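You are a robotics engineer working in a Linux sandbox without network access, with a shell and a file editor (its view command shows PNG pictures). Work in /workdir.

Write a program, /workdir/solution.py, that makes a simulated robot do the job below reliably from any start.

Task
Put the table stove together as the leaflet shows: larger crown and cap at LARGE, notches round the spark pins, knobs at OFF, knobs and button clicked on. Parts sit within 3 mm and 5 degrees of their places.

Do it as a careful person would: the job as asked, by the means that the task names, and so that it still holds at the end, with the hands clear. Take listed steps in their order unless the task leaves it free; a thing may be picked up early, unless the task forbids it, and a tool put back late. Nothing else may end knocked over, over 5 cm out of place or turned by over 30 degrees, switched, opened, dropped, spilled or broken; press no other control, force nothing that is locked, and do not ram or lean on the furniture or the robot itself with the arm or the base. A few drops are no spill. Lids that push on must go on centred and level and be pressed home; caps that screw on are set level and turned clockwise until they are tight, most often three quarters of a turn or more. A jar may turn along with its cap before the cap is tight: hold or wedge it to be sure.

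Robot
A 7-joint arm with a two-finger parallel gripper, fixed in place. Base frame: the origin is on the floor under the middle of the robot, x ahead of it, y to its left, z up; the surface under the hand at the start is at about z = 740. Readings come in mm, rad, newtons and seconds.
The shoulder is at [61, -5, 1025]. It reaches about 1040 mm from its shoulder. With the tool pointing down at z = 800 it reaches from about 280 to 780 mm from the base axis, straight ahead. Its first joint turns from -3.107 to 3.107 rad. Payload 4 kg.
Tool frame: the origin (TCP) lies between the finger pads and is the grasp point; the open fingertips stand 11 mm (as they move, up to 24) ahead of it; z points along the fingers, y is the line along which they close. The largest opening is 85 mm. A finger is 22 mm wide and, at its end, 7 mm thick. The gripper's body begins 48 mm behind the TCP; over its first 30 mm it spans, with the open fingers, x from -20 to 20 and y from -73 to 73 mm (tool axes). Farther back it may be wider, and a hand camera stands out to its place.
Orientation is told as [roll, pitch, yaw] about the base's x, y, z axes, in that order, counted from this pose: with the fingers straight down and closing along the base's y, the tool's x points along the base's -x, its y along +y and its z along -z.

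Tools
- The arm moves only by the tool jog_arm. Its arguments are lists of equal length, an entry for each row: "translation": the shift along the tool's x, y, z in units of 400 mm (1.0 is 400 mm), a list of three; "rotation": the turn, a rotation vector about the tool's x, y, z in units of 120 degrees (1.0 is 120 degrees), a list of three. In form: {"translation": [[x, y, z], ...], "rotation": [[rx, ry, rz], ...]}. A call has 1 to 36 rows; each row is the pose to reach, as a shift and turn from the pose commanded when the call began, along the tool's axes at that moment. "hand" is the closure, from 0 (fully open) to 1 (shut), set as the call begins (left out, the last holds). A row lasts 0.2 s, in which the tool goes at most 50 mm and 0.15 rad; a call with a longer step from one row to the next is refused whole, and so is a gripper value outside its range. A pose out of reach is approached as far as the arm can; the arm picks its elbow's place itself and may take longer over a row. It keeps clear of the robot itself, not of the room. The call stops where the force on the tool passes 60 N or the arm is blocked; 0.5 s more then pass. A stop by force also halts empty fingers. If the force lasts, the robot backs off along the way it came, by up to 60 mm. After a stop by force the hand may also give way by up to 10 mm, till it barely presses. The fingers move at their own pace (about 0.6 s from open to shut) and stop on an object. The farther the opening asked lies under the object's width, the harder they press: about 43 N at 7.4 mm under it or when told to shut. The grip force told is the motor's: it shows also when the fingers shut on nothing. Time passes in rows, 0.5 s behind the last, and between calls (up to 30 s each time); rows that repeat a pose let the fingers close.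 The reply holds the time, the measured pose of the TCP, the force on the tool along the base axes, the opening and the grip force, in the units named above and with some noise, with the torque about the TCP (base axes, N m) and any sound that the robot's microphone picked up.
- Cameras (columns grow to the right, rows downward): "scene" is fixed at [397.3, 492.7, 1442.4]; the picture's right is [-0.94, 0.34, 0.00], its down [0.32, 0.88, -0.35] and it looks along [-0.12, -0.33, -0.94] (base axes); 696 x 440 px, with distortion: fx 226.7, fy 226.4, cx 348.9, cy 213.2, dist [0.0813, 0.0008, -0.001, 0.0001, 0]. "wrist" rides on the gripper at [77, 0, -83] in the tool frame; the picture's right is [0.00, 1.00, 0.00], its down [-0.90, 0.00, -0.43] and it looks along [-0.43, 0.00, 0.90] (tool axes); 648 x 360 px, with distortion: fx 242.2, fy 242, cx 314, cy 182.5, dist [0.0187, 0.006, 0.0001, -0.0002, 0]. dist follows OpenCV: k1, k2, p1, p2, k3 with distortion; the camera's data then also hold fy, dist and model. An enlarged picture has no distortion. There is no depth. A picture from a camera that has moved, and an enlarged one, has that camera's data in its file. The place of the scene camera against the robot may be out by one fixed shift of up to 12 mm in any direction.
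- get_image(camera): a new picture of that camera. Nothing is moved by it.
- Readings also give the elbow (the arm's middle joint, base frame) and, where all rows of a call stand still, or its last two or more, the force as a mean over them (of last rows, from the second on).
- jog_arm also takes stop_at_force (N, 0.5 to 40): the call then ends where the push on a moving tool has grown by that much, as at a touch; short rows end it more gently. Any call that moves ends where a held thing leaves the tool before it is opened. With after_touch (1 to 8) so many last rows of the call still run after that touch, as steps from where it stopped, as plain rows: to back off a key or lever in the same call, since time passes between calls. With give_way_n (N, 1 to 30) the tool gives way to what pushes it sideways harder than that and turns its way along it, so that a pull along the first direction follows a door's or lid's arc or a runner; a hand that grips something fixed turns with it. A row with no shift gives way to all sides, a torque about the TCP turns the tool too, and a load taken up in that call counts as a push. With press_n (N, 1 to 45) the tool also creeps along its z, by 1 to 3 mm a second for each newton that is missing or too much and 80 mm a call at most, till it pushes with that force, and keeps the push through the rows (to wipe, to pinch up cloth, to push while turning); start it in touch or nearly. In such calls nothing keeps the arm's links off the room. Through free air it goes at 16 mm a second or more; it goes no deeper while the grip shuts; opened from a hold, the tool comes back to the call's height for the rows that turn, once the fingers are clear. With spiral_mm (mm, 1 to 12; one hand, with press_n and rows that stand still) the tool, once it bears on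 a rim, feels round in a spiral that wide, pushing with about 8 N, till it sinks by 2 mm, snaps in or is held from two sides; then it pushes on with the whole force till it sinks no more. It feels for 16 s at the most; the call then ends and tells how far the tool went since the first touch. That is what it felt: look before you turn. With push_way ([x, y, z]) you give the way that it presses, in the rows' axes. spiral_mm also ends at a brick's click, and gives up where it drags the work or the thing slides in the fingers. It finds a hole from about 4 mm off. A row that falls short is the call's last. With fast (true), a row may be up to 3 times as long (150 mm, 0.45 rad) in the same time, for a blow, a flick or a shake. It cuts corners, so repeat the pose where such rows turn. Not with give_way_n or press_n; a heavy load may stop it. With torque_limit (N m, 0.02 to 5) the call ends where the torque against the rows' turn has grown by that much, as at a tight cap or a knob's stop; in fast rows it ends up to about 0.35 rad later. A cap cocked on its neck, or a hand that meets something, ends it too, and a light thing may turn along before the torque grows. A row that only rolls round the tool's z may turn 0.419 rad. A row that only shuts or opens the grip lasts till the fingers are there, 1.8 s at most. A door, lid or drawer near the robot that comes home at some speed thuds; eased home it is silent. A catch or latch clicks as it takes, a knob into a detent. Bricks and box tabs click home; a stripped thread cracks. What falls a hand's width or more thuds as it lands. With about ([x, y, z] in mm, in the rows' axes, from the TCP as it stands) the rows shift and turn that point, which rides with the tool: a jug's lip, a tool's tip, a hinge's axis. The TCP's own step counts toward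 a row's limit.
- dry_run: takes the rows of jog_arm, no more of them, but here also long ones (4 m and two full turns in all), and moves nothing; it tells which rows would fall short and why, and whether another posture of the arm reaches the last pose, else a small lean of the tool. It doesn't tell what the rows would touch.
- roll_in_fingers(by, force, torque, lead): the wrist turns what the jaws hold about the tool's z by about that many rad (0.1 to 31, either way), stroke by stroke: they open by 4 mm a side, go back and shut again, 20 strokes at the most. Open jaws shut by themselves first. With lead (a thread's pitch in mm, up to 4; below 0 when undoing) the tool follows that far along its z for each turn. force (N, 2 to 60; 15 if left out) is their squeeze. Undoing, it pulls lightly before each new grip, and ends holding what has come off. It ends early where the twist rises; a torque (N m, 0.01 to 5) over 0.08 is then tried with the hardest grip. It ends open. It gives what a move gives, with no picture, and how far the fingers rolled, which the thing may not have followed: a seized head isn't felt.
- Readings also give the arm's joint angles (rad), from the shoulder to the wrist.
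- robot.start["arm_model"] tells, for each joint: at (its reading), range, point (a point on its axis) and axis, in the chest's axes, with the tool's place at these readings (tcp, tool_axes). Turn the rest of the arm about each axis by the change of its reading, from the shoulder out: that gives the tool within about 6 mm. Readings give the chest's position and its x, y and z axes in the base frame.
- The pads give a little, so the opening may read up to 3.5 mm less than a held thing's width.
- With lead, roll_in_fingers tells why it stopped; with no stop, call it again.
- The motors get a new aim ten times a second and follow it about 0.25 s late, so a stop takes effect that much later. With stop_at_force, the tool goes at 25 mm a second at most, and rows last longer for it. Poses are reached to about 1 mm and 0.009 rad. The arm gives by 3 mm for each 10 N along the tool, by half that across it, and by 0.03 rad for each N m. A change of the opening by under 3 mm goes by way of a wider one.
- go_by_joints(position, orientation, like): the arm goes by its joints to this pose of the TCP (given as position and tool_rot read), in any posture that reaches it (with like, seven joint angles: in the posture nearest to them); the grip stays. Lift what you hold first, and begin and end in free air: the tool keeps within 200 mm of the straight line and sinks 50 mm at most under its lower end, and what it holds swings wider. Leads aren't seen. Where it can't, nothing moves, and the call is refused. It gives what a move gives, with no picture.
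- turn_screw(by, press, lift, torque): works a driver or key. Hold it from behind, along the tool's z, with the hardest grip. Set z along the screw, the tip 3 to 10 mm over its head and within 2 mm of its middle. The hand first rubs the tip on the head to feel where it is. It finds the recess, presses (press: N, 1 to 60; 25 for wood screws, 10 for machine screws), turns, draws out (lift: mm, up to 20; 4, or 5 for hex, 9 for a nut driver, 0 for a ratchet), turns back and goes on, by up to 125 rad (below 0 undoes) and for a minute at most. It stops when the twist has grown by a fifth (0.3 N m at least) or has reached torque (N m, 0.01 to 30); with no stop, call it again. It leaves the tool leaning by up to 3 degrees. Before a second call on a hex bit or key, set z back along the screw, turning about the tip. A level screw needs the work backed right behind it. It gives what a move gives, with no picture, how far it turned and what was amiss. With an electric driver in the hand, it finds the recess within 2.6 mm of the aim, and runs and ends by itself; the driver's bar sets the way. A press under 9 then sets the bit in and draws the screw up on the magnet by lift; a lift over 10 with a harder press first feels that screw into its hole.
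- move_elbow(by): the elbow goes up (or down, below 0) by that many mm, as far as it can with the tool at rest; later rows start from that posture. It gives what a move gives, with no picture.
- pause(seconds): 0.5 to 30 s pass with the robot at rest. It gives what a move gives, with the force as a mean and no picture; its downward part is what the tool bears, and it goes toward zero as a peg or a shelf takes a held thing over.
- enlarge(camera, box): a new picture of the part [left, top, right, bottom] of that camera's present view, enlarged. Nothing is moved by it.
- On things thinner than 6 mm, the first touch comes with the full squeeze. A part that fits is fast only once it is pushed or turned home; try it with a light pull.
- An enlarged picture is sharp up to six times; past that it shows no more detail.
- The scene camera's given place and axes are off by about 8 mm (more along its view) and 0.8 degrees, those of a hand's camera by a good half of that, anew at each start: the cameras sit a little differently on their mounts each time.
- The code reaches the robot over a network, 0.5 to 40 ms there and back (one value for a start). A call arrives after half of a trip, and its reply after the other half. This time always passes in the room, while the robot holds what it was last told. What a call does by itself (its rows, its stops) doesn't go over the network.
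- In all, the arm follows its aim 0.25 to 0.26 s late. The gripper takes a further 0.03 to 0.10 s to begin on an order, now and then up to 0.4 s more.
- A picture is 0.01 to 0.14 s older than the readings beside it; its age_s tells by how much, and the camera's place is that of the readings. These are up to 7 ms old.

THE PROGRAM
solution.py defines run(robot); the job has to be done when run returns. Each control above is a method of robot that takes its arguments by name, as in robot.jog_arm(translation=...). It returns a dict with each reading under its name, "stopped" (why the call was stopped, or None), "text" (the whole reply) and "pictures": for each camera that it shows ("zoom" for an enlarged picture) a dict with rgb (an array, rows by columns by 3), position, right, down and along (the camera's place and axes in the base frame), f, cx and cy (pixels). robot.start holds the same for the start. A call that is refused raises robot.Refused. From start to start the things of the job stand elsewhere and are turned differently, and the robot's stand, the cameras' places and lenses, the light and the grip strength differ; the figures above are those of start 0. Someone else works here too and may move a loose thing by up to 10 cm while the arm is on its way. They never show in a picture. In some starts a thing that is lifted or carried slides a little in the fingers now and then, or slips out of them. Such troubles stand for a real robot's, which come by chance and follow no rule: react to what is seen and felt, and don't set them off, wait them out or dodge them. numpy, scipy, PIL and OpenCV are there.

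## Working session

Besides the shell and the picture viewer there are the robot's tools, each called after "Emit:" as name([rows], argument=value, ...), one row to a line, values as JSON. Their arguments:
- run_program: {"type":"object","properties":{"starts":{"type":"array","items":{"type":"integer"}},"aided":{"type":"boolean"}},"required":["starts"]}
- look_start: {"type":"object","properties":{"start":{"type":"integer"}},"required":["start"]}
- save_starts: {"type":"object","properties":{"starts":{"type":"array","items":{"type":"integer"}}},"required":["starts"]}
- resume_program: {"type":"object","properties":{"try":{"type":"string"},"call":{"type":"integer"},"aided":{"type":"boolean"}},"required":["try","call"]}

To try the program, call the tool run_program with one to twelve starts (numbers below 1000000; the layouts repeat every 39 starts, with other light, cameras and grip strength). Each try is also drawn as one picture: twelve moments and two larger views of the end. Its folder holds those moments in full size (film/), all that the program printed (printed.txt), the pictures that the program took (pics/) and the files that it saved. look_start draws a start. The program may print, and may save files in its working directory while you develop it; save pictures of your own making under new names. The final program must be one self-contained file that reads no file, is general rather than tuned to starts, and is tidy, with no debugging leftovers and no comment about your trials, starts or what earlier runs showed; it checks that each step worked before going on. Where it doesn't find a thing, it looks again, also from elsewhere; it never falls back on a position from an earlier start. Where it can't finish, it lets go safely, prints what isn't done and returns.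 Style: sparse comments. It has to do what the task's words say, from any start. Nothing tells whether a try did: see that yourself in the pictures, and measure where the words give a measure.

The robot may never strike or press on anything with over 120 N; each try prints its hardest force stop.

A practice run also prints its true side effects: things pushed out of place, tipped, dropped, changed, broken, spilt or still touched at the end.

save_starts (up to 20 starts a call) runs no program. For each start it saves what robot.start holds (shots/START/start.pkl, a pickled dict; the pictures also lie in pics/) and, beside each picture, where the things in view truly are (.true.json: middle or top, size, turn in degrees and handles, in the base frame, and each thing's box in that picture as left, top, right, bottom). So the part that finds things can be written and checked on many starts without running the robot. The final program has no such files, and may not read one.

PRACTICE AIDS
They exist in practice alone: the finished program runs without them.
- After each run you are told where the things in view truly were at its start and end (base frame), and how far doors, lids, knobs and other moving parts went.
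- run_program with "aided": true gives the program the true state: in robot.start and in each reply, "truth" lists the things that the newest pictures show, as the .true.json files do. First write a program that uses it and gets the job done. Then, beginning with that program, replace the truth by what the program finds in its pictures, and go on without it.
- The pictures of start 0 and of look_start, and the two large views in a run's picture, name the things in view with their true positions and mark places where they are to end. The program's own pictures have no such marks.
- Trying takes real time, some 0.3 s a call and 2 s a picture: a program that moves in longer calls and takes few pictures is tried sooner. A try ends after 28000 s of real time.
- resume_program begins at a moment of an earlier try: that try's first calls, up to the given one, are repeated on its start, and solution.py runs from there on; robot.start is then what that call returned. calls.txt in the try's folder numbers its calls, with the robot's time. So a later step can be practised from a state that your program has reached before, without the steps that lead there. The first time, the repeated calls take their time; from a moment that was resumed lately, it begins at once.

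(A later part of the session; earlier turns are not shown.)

```bash
cd /workdir; ls; wc -l src/*; cat build.sh; cat src/a_arm.py src/b_view.py
```

```text
ba1.py
base.py
build.sh
data.py
dev.py
kin.py
lg.sh
mont.py
old
pics
rp.py
runs
shots
sl.py
solution.py
src
start0
t1.py
t10.py
t11.py
t12.py
t13.py
t14.py
t15.py
t16.py
t17.py
t18.py
t19.py
t2.py
t20.py
t21.py
t3.py
t4.py
t5.py
t6.py
t7.py
t8.py
t9.py
tab2.py
v
vis0.py
  278 src/a_arm.py
  283 src/b_view.py
   74 src/c_stove.py
  248 src/d_parts.py
  154 src/e_world.py
  128 src/f_job.py
  229 src/g_fit.py
   53 src/x_collect.py
   45 src/x_dev.py
   60 src/x_drop.py
   20 src/x_exp.py
   16 src/x_log.py
 1588 total
#!/bin/bash
cd /workdir; cat src/[a-h]_*.py ${@} > solution.py; python3 -c "import ast;ast.parse(open('solution.py').read())"; wc -l solution.py
"""Puts the table stove together: drip pans, crowns, caps, pan supports, bezels, knobs, button.

Lengths are in mm and angles in rad. A pose is a 4 x 4 matrix in the base frame. A part's frame
lies in the middle of its underside; the stove's lies on its top plate, with y toward the back.
"""
import itertools
import math

import cv2
import numpy as np
from scipy.optimize import least_squares
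from scipy.spatial.transform import Rotation


class Trouble(Exception):
    """A step did not go as planned."""


# ---------------------------------------------------------------- geometry

def wrap(angle, period=2 * math.pi):
    return (angle + period / 2) % period - period / 2


def length(vector):
    return float(np.linalg.norm(vector))


def shift(x=0.0, y=0.0, z=0.0):
    pose = np.eye(4)
    pose[:3, 3] = x, y, z
    return pose


def turn(x=0.0, y=0.0, z=0.0):
    pose = np.eye(4)
    pose[:3, :3] = cv2.Rodrigues(np.array([x, y, z], float))[0]
    return pose


def step(six):
    return shift(*six[:3]) @ turn(*six[3:6])


def difference(a, b):
    """Shift and rotation vector that lead from pose a to pose b, in a's axes."""
    d = np.linalg.inv(a) @ b
    return np.r_[d[:3, 3], Rotation.from_matrix(d[:3, :3]).as_rotvec()]


def carry(pose, points):
    return np.asarray(points, float) @ pose[:3, :3].T + pose[:3, 3]


def local(pose, points):
    return (np.asarray(points, float) - pose[:3, 3]) @ pose[:3, :3]


def heading(pose):
    return math.atan2(pose[1, 0], pose[0, 0])


def lean(pose):
    return math.acos(np.clip(pose[2, 2], -1, 1))


def raised(pose, height):
    return shift(z=height) @ pose


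def circle(radius, z, count=48):
    angles = np.arange(count) * 2 * math.pi / count
    return np.c_[radius * np.cos(angles), radius * np.sin(angles), np.full(count, float(z))]


def box(xs, ys, zs):
    return np.array(list(itertools.product(xs, ys, zs)), float)


class Block:
    """An upright obstacle with rounded corners, hollow if it has a wall."""

    def __init__(self, pose, half, top, rounding=None, wall=None):
        self.pose, self.half, self.top, self.wall = pose, np.broadcast_to(half, 2), top, wall
        self.rounding = min(self.half) if rounding is None else rounding

    def gap(self, points):
        """How far the points are from it. Heights are known better, and so count more."""
        points = local(self.pose, points)
        x, y = (np.abs(points[..., k]) - self.half[k] + self.rounding for k in (0, 1))
        side = np.hypot(np.maximum(x, 0), np.maximum(y, 0)) + np.minimum(np.maximum(x, y), 0) - self.rounding
        if self.wall:
            side = np.maximum(side, -side - self.wall)
        return np.maximum(side, 2.5 * (points[..., 2] - self.top))


# ---------------------------------------------------------------- arm

SHOULDER = np.array([60.0, 0.0, 1024.8])
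UPPER_ARM, FOREARM, HAND = 420.8, 314.3, 309.6
NEAREST, FARTHEST = 253.0, 724.0
DOWN = turn(x=math.pi)
CAMERA = np.array([77.0, 0.0, -83.0])
FULL_OPENING = 85.0


def fingertip(opening):
    """How far the fingertips stand ahead of the TCP."""
    return math.sqrt(57.15 ** 2 - (opening / 2 - 4.9) ** 2) - 32.04


def hand_points(width, opening):
    """Points on the hand's surface in the tool frame, open around a thing of that width."""
    y, z = opening / 2, fingertip(width)
    side = np.r_[box(np.linspace(-11, 11, 5), (y, y + 3.5, y + 7), (z,)),
                 box((-11, 11), (y, y + 7), z - np.array([5, 10, 17, 25, 38])),
                 box((-8, -4, 0, 4, 8), (y + 14,), (z - 5,)), box((-8, 8), (y + 10,), (z - 3,)),
                 box((-8, 8), (y + 14,), (z - 20, z - 38)),
                 box((-20, 0, 20), (y, y + 16, y + 32), (z - 42,)), box((-20, 20), (0, 37, 73), (-60,)),
                 box((60, 100), (0, 20), (-65, -115)), box((-65,), (0, 20), (-85, -130)), box((80,), (25,), (-160,))]
    return np.concatenate([side, side * [1, -1, 1]] + [circle(48, z, 8) for z in (-75, -150, -230, -310)])


def wrist_of(tool):
    return tool[:3, 3] - HAND * tool[:3, 2] - SHOULDER


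def azimuth(point):
    return math.atan2(point[1] - SHOULDER[1], point[0] - SHOULDER[0])


def posture(tool):
    """Joint angles with the elbow up."""
    wrist = wrist_of(tool)
    span = length(wrist)
    swing = math.atan2(wrist[1], wrist[0])
    bend = math.acos(np.clip((span ** 2 - UPPER_ARM ** 2 - FOREARM ** 2) / (2 * UPPER_ARM * FOREARM), -1, 1))
    lift = math.acos(wrist[2] / span) - math.atan2(FOREARM * math.sin(bend), UPPER_ARM + FOREARM * math.cos(bend))
    m = turn(y=-lift - bend) @ turn(z=-swing) @ tool @ turn(z=math.pi)
    return np.array([swing, lift, 0.0, bend, -math.atan2(m[1, 2], m[0, 2]),
                     math.acos(np.clip(m[2, 2], -1, 1)), -math.atan2(m[2, 1], -m[2, 0])])


def reach_at(height):
    """How near and how far out the wrist may be at that height over the shoulder.

    The upper arm keeps leaning forward: past the upright, the shoulder would wind itself up.
    """
    elbow = UPPER_ARM * np.array([math.sin(0.13), math.cos(0.13)])
    near = max(math.sqrt(max(NEAREST ** 2 - height ** 2, 0)),
               elbow[0] + math.sqrt(max(FOREARM ** 2 - (elbow[1] - height) ** 2, 0)))
    return near, math.sqrt(max(FARTHEST ** 2 - height ** 2, 0))


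def reachable(tool):
    wrist = wrist_of(tool)
    near, far = reach_at(wrist[2])
    if not near <= length(wrist[:2]) <= far:
        return False
    q = posture(tool)
    return abs(q[4]) < 1.3 and 0.17 < q[5] < 1.97 and abs(q[6]) < 2.65


def within_reach(tool):
    """The pose, moved toward or away from the robot as far as the reach demands."""
    wrist = wrist_of(tool)
    near, far = reach_at(wrist[2])
    radius = length(wrist[:2])
    return shift(*wrist[:2] * (np.clip(radius, near - 5, far + 5) / radius - 1)) @ tool


def spin_and_tilt(tool):
    """The tool's turn about the vertical, counted from outward, and its tilt in its own axes."""
    axis = np.cross([0, 0, -1], tool[:3, 2])
    tilt = axis / max(length(axis), 1e-9) * math.acos(np.clip(-tool[2, 2], -1, 1))
    plumb = turn(*-tilt) @ tool
    return wrap(heading(plumb) - azimuth(tool[:3, 3])), tilt @ plumb[:3, :3]


class Arm:
    """Moves the tool to poses in the base frame.

    Rows count from the commanded pose, which no reading tells and which the arm meets only to
    about a millimetre, so it is tracked here with a Kalman filter.
    """
    SCATTER = np.diag([0.6 ** 2] * 3 + [0.002 ** 2] * 3)

    def __init__(self, robot):
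        self.robot = robot
        self.sounds = []
        self.read(robot.start)
        self.forget()

    def read(self, reply):
        self.pose = shift(*reply['position'])
        self.pose[:3, :3] = Rotation.from_euler('xyz', reply['tool_rot']).as_matrix() @ np.diag([-1, 1, -1])
        self.joints = np.array(reply['joint angles'])
        self.opening = reply['opening']
        self.force = np.array(reply.get('mean force', reply['contact_force']))
        self.stopped = reply.get('stopped')
        self.short = 'out of reach' in reply['text']
        self.sounds += [word for word in str(reply.get('heard', '')).replace(',', ' ').split()]
        return reply

    def forget(self):
        self.aim, self.doubt = self.pose.copy(), self.SCATTER.copy()

    def track(self, aim):
        way = aim[:3, 3] - self.aim[:3, 3]
        moved = np.abs(difference(self.aim, aim)).max() > 1e-6
        self.aim = aim
        if not moved or length(self.force) > 8:
            return
        spread = np.eye(6)
        spread[:3, 3:] = np.cross(way, np.eye(3))
        self.doubt = spread @ self.doubt @ spread.T + self.SCATTER * (0.01 + length(way) / 1000)
        gain = self.doubt @ np.linalg.inv(self.doubt + self.SCATTER)
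        error = difference(aim, self.pose).reshape(2, 3) @ aim[:3, :3].T
        change = gain @ error.ravel()
        self.aim = aim @ step((change.reshape(2, 3) @ aim[:3, :3]).ravel())
        self.doubt = self.doubt - gain @ self.doubt

    def follow(self, poses, **options):
        """Runs through the poses; returns whether the last one was reached."""
        while poses:
            rows = np.array([difference(self.aim, pose) for pose in poses[:36]])
            rows /= [400] * 3 + [math.radians(120)] * 3
            count = max(1, np.cumprod(np.abs(rows).max(1) < 0.99).sum())
            self.read(self.robot.jog_arm(translation=rows[:count, :3].tolist(),
                                         rotation=rows[:count, 3:].tolist(), **options))
            if self.stopped or self.short or 'press_n' in options:
                self.forget()
                return False
            self.track(poses[count - 1])
            poses = poses[count:]
        return True

    def line(self, goal, pace=35.0, rest=0, **options):
        way = difference(self.aim, goal)
        count = max(1, math.ceil(length(way[:3]) / pace), math.ceil(length(way[3:]) / 0.12))
        poses = [self.aim @ step(way * k / count) for k in range(1, count + 1)]
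        return self.follow(poses + poses[-1:] * rest, **options)

    def route(self, goals):
        """Poses on a way through the goals that never turns the wrist through its stop."""
        poses, start = [], self.aim
        spin, tilt = spin_and_tilt(start)
        spin = self.joints[6] + wrap(spin - self.joints[6])
        for goal in goals:
            goal_spin, goal_tilt = spin_and_tilt(goal)
            for t in np.linspace(0, 1, 100):
                point = start[:3, 3] * (1 - t) + goal[:3, 3] * t
                facing = azimuth(point) + spin * (1 - t) + goal_spin * t
                poses.append(within_reach(shift(*point) @ turn(z=facing) @ DOWN
                                          @ turn(*tilt * (1 - t) + goal_tilt * t)))
            start, spin, tilt = goal, goal_spin, goal_tilt
        rows = [self.aim]
        for pose, following in zip(poses, poses[1:]):
            way = difference(rows[-1], following)
            if length(way[:3]) > 36 or length(way[3:]) > 0.12:
                rows.append(pose)
        return rows[1:] + poses[-1:]

    def sweep(self, goals):
        """Goes through free air by way of the goals."""
        rows = self.route(goals)
        if not self.follow(rows + rows[-1:]):
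            raise Trouble(f'the arm was stopped on its way: {self.stopped or "out of reach"}')

    def settle(self, goal):
        """Goes to the goal by the joints, into the posture with the elbow up."""
        angles = Rotation.from_matrix(goal[:3, :3] @ np.diag([-1, 1, -1])).as_euler('xyz')
        self.read(self.robot.go_by_joints(position=goal[:3, 3].tolist(), orientation=angles.tolist(),
                                          like=posture(goal).tolist()))
        self.forget()

    def grip(self, opening):
        self.follow([self.aim] * 4, hand=float(np.clip(1 - opening / FULL_OPENING, 0, 1)))


# ---------------------------------------------------------------- pictures

# Weights of red, green and blue, and an offset, that make a thing of this colour stand out dark.
GREY, BLACK, RED = (0, 1, 0, 0), (1.4, 0, -0.4, 0), (-1, 1, 0, 140)


def finger_solids(opening):
    """Convex pieces of the two fingers in the tool frame."""
    y, z = opening / 2, fingertip(opening)
    pieces = [np.r_[box((-11, 11), (y, y + 7), (z, z - 38)), box((-8, 8), (y + 14,), (z - 5, z - 38))],
              np.r_[box((-11, 11), (y, y + 14), (z - 36,)), box((-20, 20), (y - 2, y + 32), (z - 42, z - 60))],
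              np.r_[box((-20, 20), (y - 2, y + 32), (z - 58,)), box((-20, 20), (0, 73), (-60, -85))]]
    return [piece * [1, side, 1] for piece in pieces for side in (1, -1)]


class View:
    """A picture of the wrist camera, with the camera's pose corrected by its mounting error."""

    def __init__(self, picture, mount, tool, opening):
        self.rgb = np.ascontiguousarray(picture['rgb'])
        self.images = {}
        self.grey = self.image(GREY)
        u, _, v = np.linalg.svd(np.array([picture['right'], picture['down'], picture['along']], float).T)
        self.given = shift(*picture['position'])
        self.given[:3, :3] = u @ v
        self.focal = np.array([picture['f'], picture.get('fy', picture['f'])])
        self.centre = np.array([picture['cx'], picture['cy']]) - 0.5
        self.distortion = picture.get('dist')
        self.size = np.array(self.grey.shape[::-1])
        self.tool, self.opening = tool, opening
        self.remount(mount)

    def image(self, colour):
        if colour not in self.images:
            mixed = np.maximum(self.rgb @ np.float32(colour[:3]) + colour[3], 0)
            self.images[colour] = cv2.GaussianBlur(mixed, (0, 0), 0.7)
        return self.images[colour]

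    def remount(self, mount):
        self.camera = self.given @ step(mount)
        self.eye = self.camera[:3, 3]
        self.clear = np.zeros(self.grey.shape, np.uint8)
        self.clear[2:-2, 2:-2] = 1
        for piece in finger_solids(self.opening):
            self.hide(carry(self.tool, piece + 0.7 * np.sign(piece - piece.mean(0))))

    def hide(self, solid):
        hull = cv2.convexHull(np.clip(self.project(solid), -2e4, 2e4).astype(np.int32))
        cv2.fillConvexPoly(self.clear, hull, 0)

    def project(self, points, camera=None):
        d = local(self.camera if camera is None else camera, points)
        xy = d[..., :2] / np.maximum(d[..., 2:], 1.0)
        if self.distortion is not None:
            k1, k2, p1, p2 = self.distortion[:4]
            x, y = xy[..., 0], xy[..., 1]
            r2 = np.minimum(x * x + y * y, 4.0)
            grow = 1 + k1 * r2 + k2 * r2 * r2 + 2 * p1 * y + 2 * p2 * x
            xy = np.stack([x * grow + p2 * r2, y * grow + p1 * r2], -1)
        return xy * self.focal + self.centre

    def scale(self, point):
        """Pixels for a millimetre at the point."""
        return self.focal[0] / max(local(self.camera, point)[2], 1.0)

    def pick(self, image, pixels):
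        flat = np.clip(pixels, -9, 9e3).astype(np.float32).reshape(-1, pixels.shape[-2], 2)
        return cv2.remap(image, flat, None, cv2.INTER_LINEAR).reshape(pixels.shape[:-1] + image.shape[2:])

    def sees(self, pixels):
        return self.pick(self.clear, pixels) > 0


class Plan:
    """A view redrawn as seen from straight above, true to scale at one height."""

    def __init__(self, view, middle, half, grain=1.5, colour=GREY):
        self.view, self.grain = view, grain
        ticks = np.arange(-half, half + grain / 2, grain)
        x, y = np.meshgrid(ticks, ticks)
        self.points = np.stack([x, y, 0 * x], -1) + middle
        pixels = view.project(self.points)
        blur = 0.4 * grain * view.scale(np.asarray(middle))
        self.grey = view.pick(cv2.GaussianBlur(view.image(colour), (0, 0), blur), pixels)
        self.clear = cv2.erode(view.sees(pixels).astype(np.uint8), np.ones((3, 3)))

    def gradient(self):
        """The direction of the brightness gradient as a complex number, fading where it is weak."""
        soft = cv2.GaussianBlur(np.log(self.grey + 25), (0, 0), 1.0)
        field = (np.gradient(soft, axis=1) + 1j * np.gradient(soft, axis=0)) * self.clear
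        return field / np.sqrt(np.abs(field) ** 2 + 0.04 ** 2)

    def match(self, field, points, directions):
        """For each place, how well the field agrees with the directions at the points around it."""
        cells = np.round(points[:, :2] / self.grain).astype(int)
        half = np.abs(cells).max()
        kernel = np.zeros((2 * half + 1, 2 * half + 1), complex)
        np.add.at(kernel, (cells[:, 1] + half, cells[:, 0] + half), directions / len(points))
        return sum(cv2.filter2D(part(field).astype(np.float32), -1, part(kernel).astype(np.float32),
                                borderType=cv2.BORDER_CONSTANT) for part in (np.real, np.imag) if part(kernel).any())

    def peaks(self, score, least, count, apart=12.0):
        size = 2 * int(apart / self.grain) + 1
        tops = np.argwhere((score >= cv2.dilate(score, np.ones((size, size)))) & (score > least))
        return sorted(map(tuple, tops), key=lambda cell: -score[cell])[:count]


class Shape:
    """What a thing looks like: convex solids that stand out dark, lines on it and a bore through it.

    A line is points, directions across it and a sign: 1 where it gets lighter along these
    directions, 0 where that depends on the light. A bore is a radius and a height.
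    """

    def __init__(self, solids=(), lines=(), colour=GREY, bore=None):
        self.solids, self.lines, self.colour, self.bore = list(solids), list(lines), colour, bore
        self.corners = np.concatenate(self.solids + [line[0] for line in self.lines])

    def lines_from(self, eye):
        if not self.bore:
            return self.lines
        points, across, sign = ring_line(self.bore[0], 0, -1, 96)
        points[:, 2] = self.bore[1] * (((eye - points) * across).sum(1) > 0)
        return self.lines + [(points, across, sign)]

    def edges(self, view, pose):
        """Points on the edges in sight, their pixels, the directions across them and their signs."""
        found = []
        hulls = []
        for solid in self.solids:
            pixels = view.project(carry(pose, solid))
            order = cv2.convexHull(pixels.astype(np.float32), returnPoints=False)[:, 0]
            corners, flat = solid[order], pixels[order]
            sides = np.roll(flat, -1, 0) - flat
            spans = np.maximum(np.linalg.norm(sides, axis=1), 1e-6)
            outward = sides[:, ::-1] * [1, -1] / spans[:, None]
            hulls.append((outward, (outward * flat).sum(1)))
            count = int(np.clip(spans.sum() / 3, 24, 400 / (1 + len(self.solids) // 3)))
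            along = np.interp((np.arange(count) + 0.5) / count * spans.sum(),
                              np.r_[0, spans.cumsum()], np.arange(len(spans) + 1))
            i, t = along.astype(int), (along % 1)[:, None]
            found.append([corners[i] * (1 - t) + np.roll(corners, -1, 0)[i] * t, outward[i], np.ones(count)])
        for k, entry in enumerate(found if len(found) > 1 else ()):
            pixels = view.project(carry(pose, entry[0]))
            bare = np.all([(pixels @ outward.T - offset).max(1) > 1.5
                           for j, (outward, offset) in enumerate(hulls) if j != k], 0)
            found[k] = [column[bare] for column in entry]
        for points, across, sign in self.lines_from(local(pose, view.eye)):
            tangent = np.cross([0, 0, 1], across)
            pixels = view.project(carry(pose, np.stack([points, points + 0.1 * tangent, points + 0.1 * across])))
            normal = (pixels[1] - pixels[0])[:, ::-1] * [1, -1]
            normal *= np.sign((normal * (pixels[2] - pixels[0])).sum(1))[:, None]
            normal /= np.maximum(np.linalg.norm(normal, axis=1), 1e-9)[:, None]
            found.append([points, normal, np.full(len(points), sign)])
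        points, across, signs = (np.concatenate(column) for column in zip(*found))
        pixels = view.project(carry(pose, points))
        seen = view.sees(pixels + 2 * across) & view.sees(pixels - 2 * across)
        return points[seen], pixels[seen], across[seen], signs[seen], seen.mean()


def ring_line(radius, z, sign, count=48, gap=0.0):
    points = circle(radius, z, count)
    points = points[np.abs(np.arctan2(points[:, 1], points[:, 0])) >= gap]
    return points, points * [1, 1, 0] / radius, sign


def straight_line(start, end, across, count):
    t = (np.arange(count)[:, None] + 0.5) / count
    return np.array(start) * (1 - t) + np.array(end) * t, np.tile(np.array(across, float), (count, 1)), 1


def edge_offsets(view, colour, pixels, across, signs, span):
    """How far the picture's edges lie from the pixels, and how distinct they are (0 to 1)."""
    stride = max(0.5, span / 10)
    offsets = np.arange(-round(span / stride) - 2, round(span / stride) + 3) * stride
    profile = view.pick(view.image(colour), pixels[:, None] + offsets[:, None] * across[:, None])
    slopes = (profile[:, 2:] - profile[:, :-2]) / (2 * stride)
    slopes = np.where(signs[:, None] == 0, np.abs(slopes), slopes * signs[:, None])
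    middle = slopes[:, 1:-1]
    crests = np.where((middle >= slopes[:, :-2]) & (middle >= slopes[:, 2:]), middle, 0)
    crests *= np.clip(110 / (profile[:, 2:-2] + 18), 1, 4)      # in the dark, a small step counts for more
    i = (crests * (1 - 0.5 * (offsets[2:-2] / offsets[-2]) ** 2)).argmax(1)
    k = np.arange(len(i))
    before, best, after = slopes[k, i], slopes[k, i + 1], slopes[k, i + 2]
    fine = np.clip(0.5 * (before - after) / np.minimum(before - 2 * best + after, -1e-6), -0.5, 0.5)
    return offsets[i + 2] + fine * stride, np.clip((crests[k, i] - 1.5) / 4, 0, 1)


class Fit:
    """The pose at which a shape's edges lie on those in the views.

    slack tells how far the pose may be from the guess, as shifts and turns in the axes, a frame on
    the shape. Dark outlines look a little larger or smaller than they are, by swell pixels. Each
    view but the last may be out by some tenths of a millimetre.
    """

    def __init__(self, shape, guess, views, slack, search=4.0, swell=None, axes=np.eye(4)):
        def placed(state):
            return guess @ axes @ step(state) @ np.linalg.inv(axes)

        spreads = np.r_[slack, 0.4 * (swell is None), [0.3, 0.3] * (len(views) - 1), 0, 0]
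        weights = np.maximum(spreads, 1e-5) ** -2
        prior = np.zeros(len(spreads))
        prior[6] = swell or 0.0
        state, nudges = prior.copy(), np.diag([0.01] * 3 + [1e-4] * 3)
        self.scores, self.sight = [0.0], 0.0
        for reach in (1.0, 1.0, 0.6, 0.35, 0.2, 0.0, 0.0):
            pose, rows, sights = placed(state), [], []
            for k, view in enumerate(views):
                points, pixels, across, signs, sight = shape.edges(view, pose)
                if len(points) < 8:
                    continue
                scale, drift = view.scale(pose[:3, 3]), slice(7 + 2 * k, 9 + 2 * k)
                span = max(reach * search * scale, 1.5, 0.5 * scale)
                offsets, distinct = edge_offsets(view, shape.colour, pixels + scale * state[drift], across, signs, span)
                moved = view.project(np.stack([carry(placed(state[:6] + nudge), points) for nudge in nudges]))
                jacobian = np.zeros((len(points), len(state)))
                jacobian[:, :6] = ((moved - pixels) * across).sum(2).T / nudges.diagonal()
                jacobian[:, 6], jacobian[:, drift] = signs, scale * across
                rows.append((jacobian, offsets - state[6] * signs, distinct, span))
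                sights.append(sight)
            if not rows:
                break
            change = np.zeros(len(state))
            for narrow in (1.2, 0.8, 0.55, 0.55):
                normal, pull, self.scores = np.diag(weights), weights * (prior - state), []
                for jacobian, offsets, distinct, span in rows:
                    miss = offsets - jacobian @ change
                    trust = distinct * np.clip(1 - (miss / (narrow * span)) ** 2, 0, 1) ** 2
                    trust *= min(1.0, 60 / len(trust)) / (0.25 * span) ** 2
                    normal += jacobian.T @ (jacobian * trust[:, None])
                    pull += jacobian.T @ (offsets * trust)
                    self.scores.append(np.mean(distinct * (np.abs(miss) < 0.45 * span)))
                change = np.linalg.solve(normal, pull)
            state += change
            self.sight = max(sights)
        self.pose, self.swell, self.change = placed(state), state[6], state[:6]
        self.score = float(np.mean(self.scores))


def plainest(fits, margin=0.08):
    """The first of the fits that is about as good as the best."""
    best = max(fit.score for fit in fits)
    return next(fit for fit in fits if fit.score >= best - margin)


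class Eye:
    """The wrist camera."""
    RAY = 0.17      # the line of sight that is used, off the tool's z: clear of the fingers

    def __init__(self, arm):
        self.arm = arm
        self.mount = np.zeros(6)
        picture = arm.robot.get_image(camera='wrist')['pictures']['wrist']
        self.wide = View(picture, self.mount, arm.pose, arm.opening)
        self.in_tool = np.linalg.inv(arm.pose) @ self.wide.given

    def picture(self, points=None, margin=10.0):
        """A new picture, enlarged around the points if there are any."""
        if points is None:
            picture = self.arm.robot.get_image(camera='wrist')['pictures']['wrist']
        else:
            camera = self.arm.pose @ self.in_tool @ step(self.mount)
            pixels = self.wide.project(points, camera)
            border = margin * self.wide.focal[0] / length(points.mean(0) - camera[:3, 3])
            size = np.clip(np.ptp(pixels, axis=0) + 2 * border, self.wide.size / 6, self.wide.size)
            corner = np.clip((pixels.min(0) + pixels.max(0) - size) / 2, 0, self.wide.size - size)
            frame = [int(value) for value in np.r_[corner, corner + size]]
            picture = self.arm.robot.enlarge(camera='wrist', box=frame)['pictures']['zoom']
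        given = View(picture, self.mount, self.arm.pose, self.arm.opening).given
        return View(picture, self.mount, given @ np.linalg.inv(self.in_tool), self.arm.opening)

    def viewpoints(self, target, distance, facing=None, slant=0.0):
        """Tool poses in reach that show the target, as nearly at this slant as can be."""
        facing = azimuth(target) if facing is None else facing
        for extra in sorted(np.arange(-0.8, 0.81, 0.08), key=abs):
            tool = turn(z=facing) @ DOWN @ turn(y=self.RAY + slant + extra)
            ray = np.array([-math.sin(self.RAY), 0, math.cos(self.RAY)])
            tool[:3, 3] = target - carry(tool, CAMERA + distance * ray)
            if reachable(tool):
                yield tool
```

```bash
cd /workdir; cat src/c_stove.py src/d_parts.py
```

```text
# ---------------------------------------------------------------- the stove

STOVE_HEIGHT = 54.6
FOOT_RINGS = box((-191, -29, 29, 191), (-61, 101), (0,))
RING = Shape([np.r_[circle(9.5, 0), circle(9.5, 4)]])
BURNER_X, BURNER_Y, CONTROL_Y = 110.0, 20.0, -107.0


def ring_places(view, middle):
    """Where the view shows something like the black rings for the supports' feet."""
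    plan = Plan(view, middle + [0, 0, 2], 520)
    outer, inner = circle(10, 0), circle(5.5, 0)
    outward = np.exp(1j * np.arctan2(outer[:, 1], outer[:, 0]))
    field = plan.gradient()
    score = np.minimum(plan.match(field, outer, outward), plan.match(field, inner, -outward))
    return np.array([plan.points[cell] - [0, 0, 2] for cell in plan.peaks(score, 0.45, 24)]).reshape(-1, 3)


def stove_from_rings(places):
    """The stove's pose that explains most places, at least five, and these places by their rings."""
    best, most = (None, []), 4.0
    for a, b in itertools.permutations(places, 2):
        for i, j in itertools.combinations(FOOT_RINGS, 2):
            scale = length(b - a) / length(j - i)
            if length(j - i) < 100 or abs(scale - 1) > 0.08:
                continue
            facing = math.atan2(*(b - a)[1::-1]) - math.atan2(*(j - i)[1::-1])
            pose = shift(*(a + b) / 2) @ turn(z=facing) @ shift(*-scale * (i + j) / 2)
            misses = np.linalg.norm(carry(pose, scale * FOOT_RINGS)[:, None] - places, axis=2)
            count = np.sum((misses.min(1) < 8) * (1 - misses.min(1) / 100))
            if count > most and pose[:2, 1] @ (pose[:2, 3] - SHOULDER[:2]) > 0:
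                pairs = [(ring, places[row.argmin()]) for ring, row in zip(FOOT_RINGS, misses) if row.min() < 8]
                best, most = (pose, pairs), count
    return best


def ring_sightings(view, pairs):
    """For each ring that shows near its place: the view, its middle on the stove and its pixel."""
    fits = [(ring, Fit(RING, shift(*place), [view], [4, 4, 0, 0, 0, 0], 3.5)) for ring, place in pairs]
    return [(view, ring + [0, 0, 2], view.project(carry(fit.pose, [0, 0, 2])))
            for ring, fit in fits if fit.score > 0.85 and fit.sight > 0.95]


def calibrate(views, stove):
    """The camera's mounting error and the stove's pose from the rings in the views, or None."""
    def placed(x):
        return stove @ shift(*x[6:9]) @ turn(z=x[9])

    def misses(x):
        mount, pose = step(x), placed(x)
        return np.concatenate([view.project(carry(pose, point), view.given @ mount) - pixel
                               for view, point, pixel in sightings])

    x = np.zeros(10)
    matches = [stove_from_rings(ring_places(view, stove[:3, 3]))[1] for view in views]
    for _ in range(2):
        sightings = [entry for view, pairs in zip(views, matches) for entry in ring_sightings(view, pairs)]
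        if len(sightings) < 18:
            return None
        x = least_squares(misses, x, loss='soft_l1', f_scale=0.3, x_scale=[1] * 3 + [0.003] * 3 + [1] * 3 + [0.003]).x
        for view in views:
            view.remount(x[:6])
        matches = [list(zip(FOOT_RINGS, carry(placed(x), FOOT_RINGS)))] * len(views)
    return (x[:6], placed(x)) if np.median(np.abs(misses(x))) < 0.3 else None


def large_side(views, stove):
    """The side of the stove, -1 or 1, on which the burner has the wider bore."""
    def fit(side, radius):
        burner = stove @ shift(side * BURNER_X, BURNER_Y)
        return Fit(Shape(lines=[ring_line(radius, 16, 0)]), burner, views, [0.3, 0.3, 0, 0, 0, 0], 1.0).score
    return max((-1, 1), key=lambda side: fit(side, 15.5) + fit(-side, 11.5))


# ---------------------------------------------------------------- the parts

def lathe(*profile, count=72):
    return np.concatenate([circle(radius, z, count) for radius, z in profile])


def quarters(points):
    return [carry(turn(z=k * math.pi / 2), points) for k in range(4)]


def polar(radii, degrees, z):
    return np.array([[r * math.cos(a), r * math.sin(a), z] for r in radii for a in np.radians(degrees)])


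def joined(lines):
    return tuple(np.concatenate([line[k] for line in lines]) for k in (0, 1)) + (lines[0][2],)


def turned_line(line, angle):
    return carry(turn(z=angle), line[0]), carry(turn(z=angle), line[1]), line[2]


class Part:
    """A part at a pose: one that was seen there, or the seat where one belongs."""

    def __init__(self, kind, pose, score=0.0, view=None):
        self.kind, self.pose, self.score, self.view = kind, pose, score, view

    @property
    def place(self):
        return self.pose[:3, 3]

    def apart(self, pose):
        return length((self.pose - pose)[:2, 3])

    def corners(self):
        return carry(self.pose, self.kind.shape.corners)


class Hold:
    """A way to grip a part: the tool in the part's frame, with the fingertips' middle at a point.

    Where the fingers cannot follow the part into its seat, they let go of it that short of it.
    """

    def __init__(self, width, point, facing=0.0, tilt=0.0, roll=0.0, cost=0.0, short=0.0):
        self.width, self.cost, self.short = width, cost + 12 * abs(tilt), short
        self.axes = shift(*point) @ turn(z=facing)
        self.tool = self.axes @ DOWN @ turn(y=tilt) @ turn(x=roll) @ shift(z=-fingertip(width))


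def holds_across(width, low, facings, tilts, lowest=1.5, cost=0.0):
    """Holds through a part's axis, with the tips that low and their corners no lower than lowest."""
    return [Hold(width, (0, 0, max(low, lowest + 11 * abs(math.sin(tilt)))), facing, tilt, cost=cost)
            for facing in facings for tilt in tilts]


ALL_ROUND = np.radians(np.arange(0, 360, 10))
TILTS = (0.0, 0.15, -0.15, 0.3, -0.3, 0.45, -0.45, 0.6, -0.6, 0.75)


class Kind:
    """A kind of part. Its outline finds it from afar, its shape measures it from near."""
    period = 0.0            # the turn after which it looks the same; 0 if round
    contrast = 1.6          # how much lighter than its dark points its light points are at least
    plain = 0.45            # the least score of a fit in its seat
    grain = 1.5
    clicks = False
    perch = 0.0             # how high over the tray it is kept
    sway = 0.01             # how far it may roll between the fingers
    swing = 0.08            # how far it may swing between them, where its looks can tell

    def turns(self):
        return np.arange(0, 6.28, self.period) if self.period else ALL_ROUND

    def blocks(self, pose):
        return [Block(pose, self.radius, self.height)]

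    def tone(self, view, pose):
        light, dark = (view.project(carry(pose, points)) for points in (self.light, self.dark))
        light, dark = (view.pick(view.grey, pixels)[view.sees(pixels)] for pixels in (light, dark))
        return (np.median(light) + 10) / (np.median(dark) + 10) if len(light) and len(dark) else 0.0

    def turned_as_seen(self, view, pose):
        return pose

    def guesses(self, view, middle, half, count):
        """Poses near the middle, at its height, where the view shows something like the outline."""
        level = self.outline[0][0, 2]
        plan = Plan(view, middle + [0, 0, level], half, self.grain, self.shape.colour)
        field = plan.gradient()
        angles = np.arange(0, self.period, 0.06) if self.period < math.pi and self.period else [0.0]
        scores = []
        for angle in angles:
            points, across, sign = turned_line(self.outline, angle)
            directions = across[:, 0] + 1j * across[:, 1]
            scores.append(plan.match(field, points, directions * sign) if sign else
                          plan.match(field ** 2 / (np.abs(field) + 1e-6), points, directions ** 2))
        return [shift(*plan.points[cell] - [0, 0, level]) @ turn(z=angles[np.argmax([s[cell] for s in scores])])
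                for cell in plan.peaks(np.max(scores, 0), 0.25, count)]

    def hints(self, view, middle, half):
        """The places in a wide view that are worth a closer look."""
        fits = [self.recognise(view, guess) for guess in self.guesses(view, middle + [0, 0, self.perch], half, 5)]
        return [Part(self, fit.pose, fit.score) for fit in fits if fit.score > 0.55 and fit.sight > 0.7]

    def recognise(self, view, guess, search=4.0):
        """The fit of this kind near the guess in one view, with its score 0 if it looks wrong."""
        fit = Fit(self.rough, guess, [view], [4, 4, 1.5, 0.03, 0.03, 0.06], search)
        if fit.score > 0.3:
            fit = Fit(self.shape, self.turned_as_seen(view, fit.pose), [view], [1, 1, 2, 0.05, 0.05, 0.05], 1.5)
        if fit.sight < 0.5 or self.tone(view, fit.pose) < self.contrast:
            fit.score = 0.0
        return fit


class Pan(Kind):
    name, radius, height, sway, plain = 'drip pan', 57.0, 14.0, 0.1, 0.35
    shape = rough = Shape([lathe((54.6, 0.4), (56.8, 13.5))], colour=BLACK, bore=(28.7, 3.0))
    outline = ring_line(56.9, 13, 1, 96)
    dark, light = lathe((37, 2), (46, 2), count=12), lathe((8, 0), (18, 0), count=8)
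    holds = [Hold(5, (0, 52.9 * side, 6 + 6 * abs(tilt)), 0, tilt, -0.19 * side)
             for side in (1, -1) for tilt in TILTS[:7]]

    def blocks(self, pose):
        return [Block(pose, 57, 13.7, wall=6), Block(pose, 54, 3)]


class Crown(Kind):
    period, height, contrast = 2 * math.pi, 20.0, 1.15
    SLOTS = np.arange(30, 331, 15)

    def __init__(self, size, radius):
        self.name, self.radius = f'{size} crown', radius
        sides = [straight_line((radius - 3.3, 0.75 * s, 20), (radius - 0.5, 0.75 * s, 20), (0, s, 0), 3) for s in (1, -1)]
        slots = sides + [straight_line((radius - 4, -0.3, 20), (radius - 4, 0.3, 20), (-1, 0, 0), 1)]
        recess = ring_line(17, 20, 1, 24)
        self.outline = joined([ring_line(radius, 20, -1, 64), (recess[0], -recess[1])])
        self.rough = Shape(lines=[ring_line(radius, 20, 0, 64), ring_line(16, 20, 0, 32)])
        self.shape = Shape(lines=[joined([turned_line(line, a) for a in np.radians(self.SLOTS) for line in slots]),
                                  ring_line(radius, 20, 0, 72, gap=0.3), ring_line(16.5, 20, 0, 36)])
        self.dark, self.light = polar([radius - 2], self.SLOTS, 20), polar([radius - 2], self.SLOTS + 7.5, 20)
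        facings = [facing for facing in ALL_ROUND if abs(math.cos(facing)) > 0.6]
        self.holds = (holds_across(2 * radius - 1.5, 9.5, facings, TILTS, 3)
                      + holds_across(2 * radius - 1.5, 13.5, facings, TILTS[:3], 12, cost=6))

    def hints(self, view, middle, half):
        fits = [Fit(self.rough, guess, [view], [4, 4, 1.5, 0.03, 0.03, 0], 4) for guess in self.guesses(view, middle, half, 3)]
        return [Part(self, fit.pose, 0.8 * fit.score) for fit in fits if fit.score > 0.6 and fit.sight > 0.7]

    def turned_as_seen(self, view, pose):
        pixels = view.project(carry(pose, polar(self.radius - np.arange(1.2, 3.3), np.arange(360), 20)))
        ring = np.log(view.pick(view.grey, pixels).reshape(-1, 360).mean(0) + 10)
        slot = np.minimum(np.roll(ring, 6), np.roll(ring, -6)) - ring
        slot = np.clip(slot, 0, np.percentile(slot, 85))
        votes = sum(np.roll(slot, -angle) for angle in self.SLOTS)
        return pose @ turn(z=math.radians(np.argmax(votes + np.roll(votes, 1) + np.roll(votes, -1))))


class Cap(Kind):
    height, plain = 11.2, 0.25

    def __init__(self, size, radius):
        self.name, self.radius = f'{size} cap', radius
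        self.shape = self.rough = Shape([lathe((radius, 4.5), (radius, 10.2), (radius - 1, 11.2))], colour=BLACK)
        self.outline = ring_line(radius, 9, 1, 64)
        self.dark, self.light = lathe((8, 11), (20, 11), count=12), circle(radius + 9, 8, 24)
        self.holds = holds_across(2 * radius - 0.6, 4.5, [0], TILTS[:7], 2.5)


class Support(Kind):
    name, radius, height, period, grain, sway = 'pan support', 120.0, 46.1, math.pi / 2, 2.5, 0.03
    shape = rough = Shape(quarters(box((77.3, 84.7), (-84, 84), (14.6, 23.1)))
                          + quarters(box((37.5, 84.5), (-2.7, 2.7), (38.8, 46.1)))
                          + quarters(box((77.3, 84.5), (-2.7, 2.7), (23.1, 38.8)))
                          + quarters(lathe((4.7, 0), (4.7, 15), count=12) + [81, 81, 0]), colour=BLACK)
    outline = joined([turned_line(straight_line((81 + 5 * s, -75, 19), (81 + 5 * s, 75, 19), (s, 0, 0), 30), a)
                      for s in (1, -1) for a in np.arange(4) * math.pi / 2])
    dark = np.concatenate(quarters(box((81,), (-60, -30, 30, 60), (19,))))
    light = np.concatenate(quarters(box((64, 98), (-45, 45), (19,))))
    holds = [Hold(48, (0, 61 * side, 31.5), 0, tilt, cost=20 * abs(tilt), short=5 + 9 * abs(tilt))
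             for side in (1, -1) for tilt in TILTS[:9]]

    def blocks(self, pose):
        return [Block(pose, 85.5, 23.1, 4, 8.5)] + [Block(pose @ turn(z=angle) @ shift(61), (23.5, 3), 46.1)
                                                    for angle in self.turns()]


class Bezel(Kind):
    name, radius, height, contrast, perch = 'knob bezel', 20.3, 4.8, 0.0, 7.0
    outline = joined([ring_line(20.25, 4.8, 0, 72), ring_line(7.3, 4.8, 0, 32)])
    shape = rough = Shape(lines=[ring_line(20.25, 4.8, 0, 96), ring_line(7.55, 4.8, 0, 36)])
    dark = light = circle(14, 4.8, 8)
    holds = ([Hold(40.5, (0, 0, -0.4), 0, tilt, short=1 + 11 * abs(tilt)) for tilt in TILTS[:3]]
             + holds_across(40.5, 0.4, [0], TILTS[:3], 0.4, cost=10))


class Knob(Kind):
    name, radius, height, period, clicks = 'knob', 16.5, 25.0, 2 * math.pi, True
    rough = Shape([lathe((16.5, 0), (16.5, 13.4), (15.5, 14.4))], colour=BLACK)
    FIN = np.r_[box((-15.1, 15.1), (-3, 3), (14, 23.2)), box((-14, 14), (-4.2, 4.2), (14, 23.5)),
                box((-13.7, 13.7), (-3, 3), (25,))]
    shape = Shape(rough.solids + [FIN],
                  [joined([straight_line((3.6, 1.35 * s, 25.2), (14, 1.35 * s, 25.2), (0, -s, 0), 20) for s in (1, -1)]
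                          + [straight_line((x, -1, 25.2), (x, 1, 25.2), (s, 0, 0), 4) for x, s in ((2.95, 1), (14.6, -1))])], BLACK)
    outline = ring_line(16.5, 12, 1, 48)
    dark, light = polar([10], range(60, 301, 30), 14), polar(range(5, 14, 2), [0], 25)
    holds = (holds_across(8.5, 15.5, [0, math.pi], TILTS[:5], 15.3)
             + holds_across(32.2, 5, ALL_ROUND, TILTS[:5], 3, cost=15))

    def guesses(self, view, middle, half, count):
        """Also the poses that put the pointer on a white stroke with black beside and behind it."""
        plan = Plan(view, middle + [0, 0, self.height], half, self.grain)
        tones, angles = np.log(plan.grey + 15), np.arange(24) * math.pi / 12
        strokes = [box(range(5, 14, 2), (y,), (0,)) for y in (0, 4, -4)] + [box(range(-12, 0, 2), (-2, 2), (0,))]
        scores = []
        for angle in angles:
            white, *black = (plan.match(tones, carry(turn(z=angle), points), np.ones(len(points))) for points in strokes)
            scores.append((white - np.max(black, 0)) * plan.clear)
        return super().guesses(view, middle, half, count) + [
            shift(*plan.points[cell] - [0, 0, self.height]) @ turn(z=angles[np.argmax([s[cell] for s in scores])])
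            for cell in plan.peaks(np.max(scores, 0), 0.35, count)]

    def turned_as_seen(self, view, pose):
        def tones(degrees):
            points = polar(range(5, 14, 2), np.arange(0, 360, 2) + degrees, 25)
            return view.pick(view.grey, view.project(carry(pose, points))).reshape(-1, 180)
        mark = np.median(tones(0) - np.maximum(tones(25), tones(-25)), 0)
        return pose @ turn(z=math.radians(2 * np.argmax(sum(np.roll(mark, k) for k in range(-3, 4)))))


class Button(Kind):
    name, radius, height, contrast, clicks, swing = 'spark button', 9.0, 13.6, 1.9, True, 0.0
    shape = rough = Shape([lathe((9, 0), (9, 12.3), (7.7, 13.6))], colour=RED)
    outline = ring_line(9, 10, 1, 32)
    holds = holds_across(18, 3, [0], TILTS[:5]) + [Hold(18, (x, 0, 3), cost=5) for x in (-5, 5)]

    def tone(self, view, pose):
        colours = view.pick(view.rgb, view.project(carry(pose, lathe((4, 13.6), (8.2, 12), count=12)))) + 10.0
        return np.percentile(colours[:, 0] / colours[:, 1:].max(1), 70)


PAN, SUPPORT, BEZEL, KNOB, BUTTON = Pan(), Support(), Bezel(), Knob(), Button()
CROWNS = {'large': Crown('large', 29.0), 'small': Crown('small', 25.0)}
CAPS = {'large': Cap('large', 30.0), 'small': Cap('small', 26.0)}
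KINDS = [PAN, *CROWNS.values(), *CAPS.values(), SUPPORT, BEZEL, KNOB, BUTTON]
```

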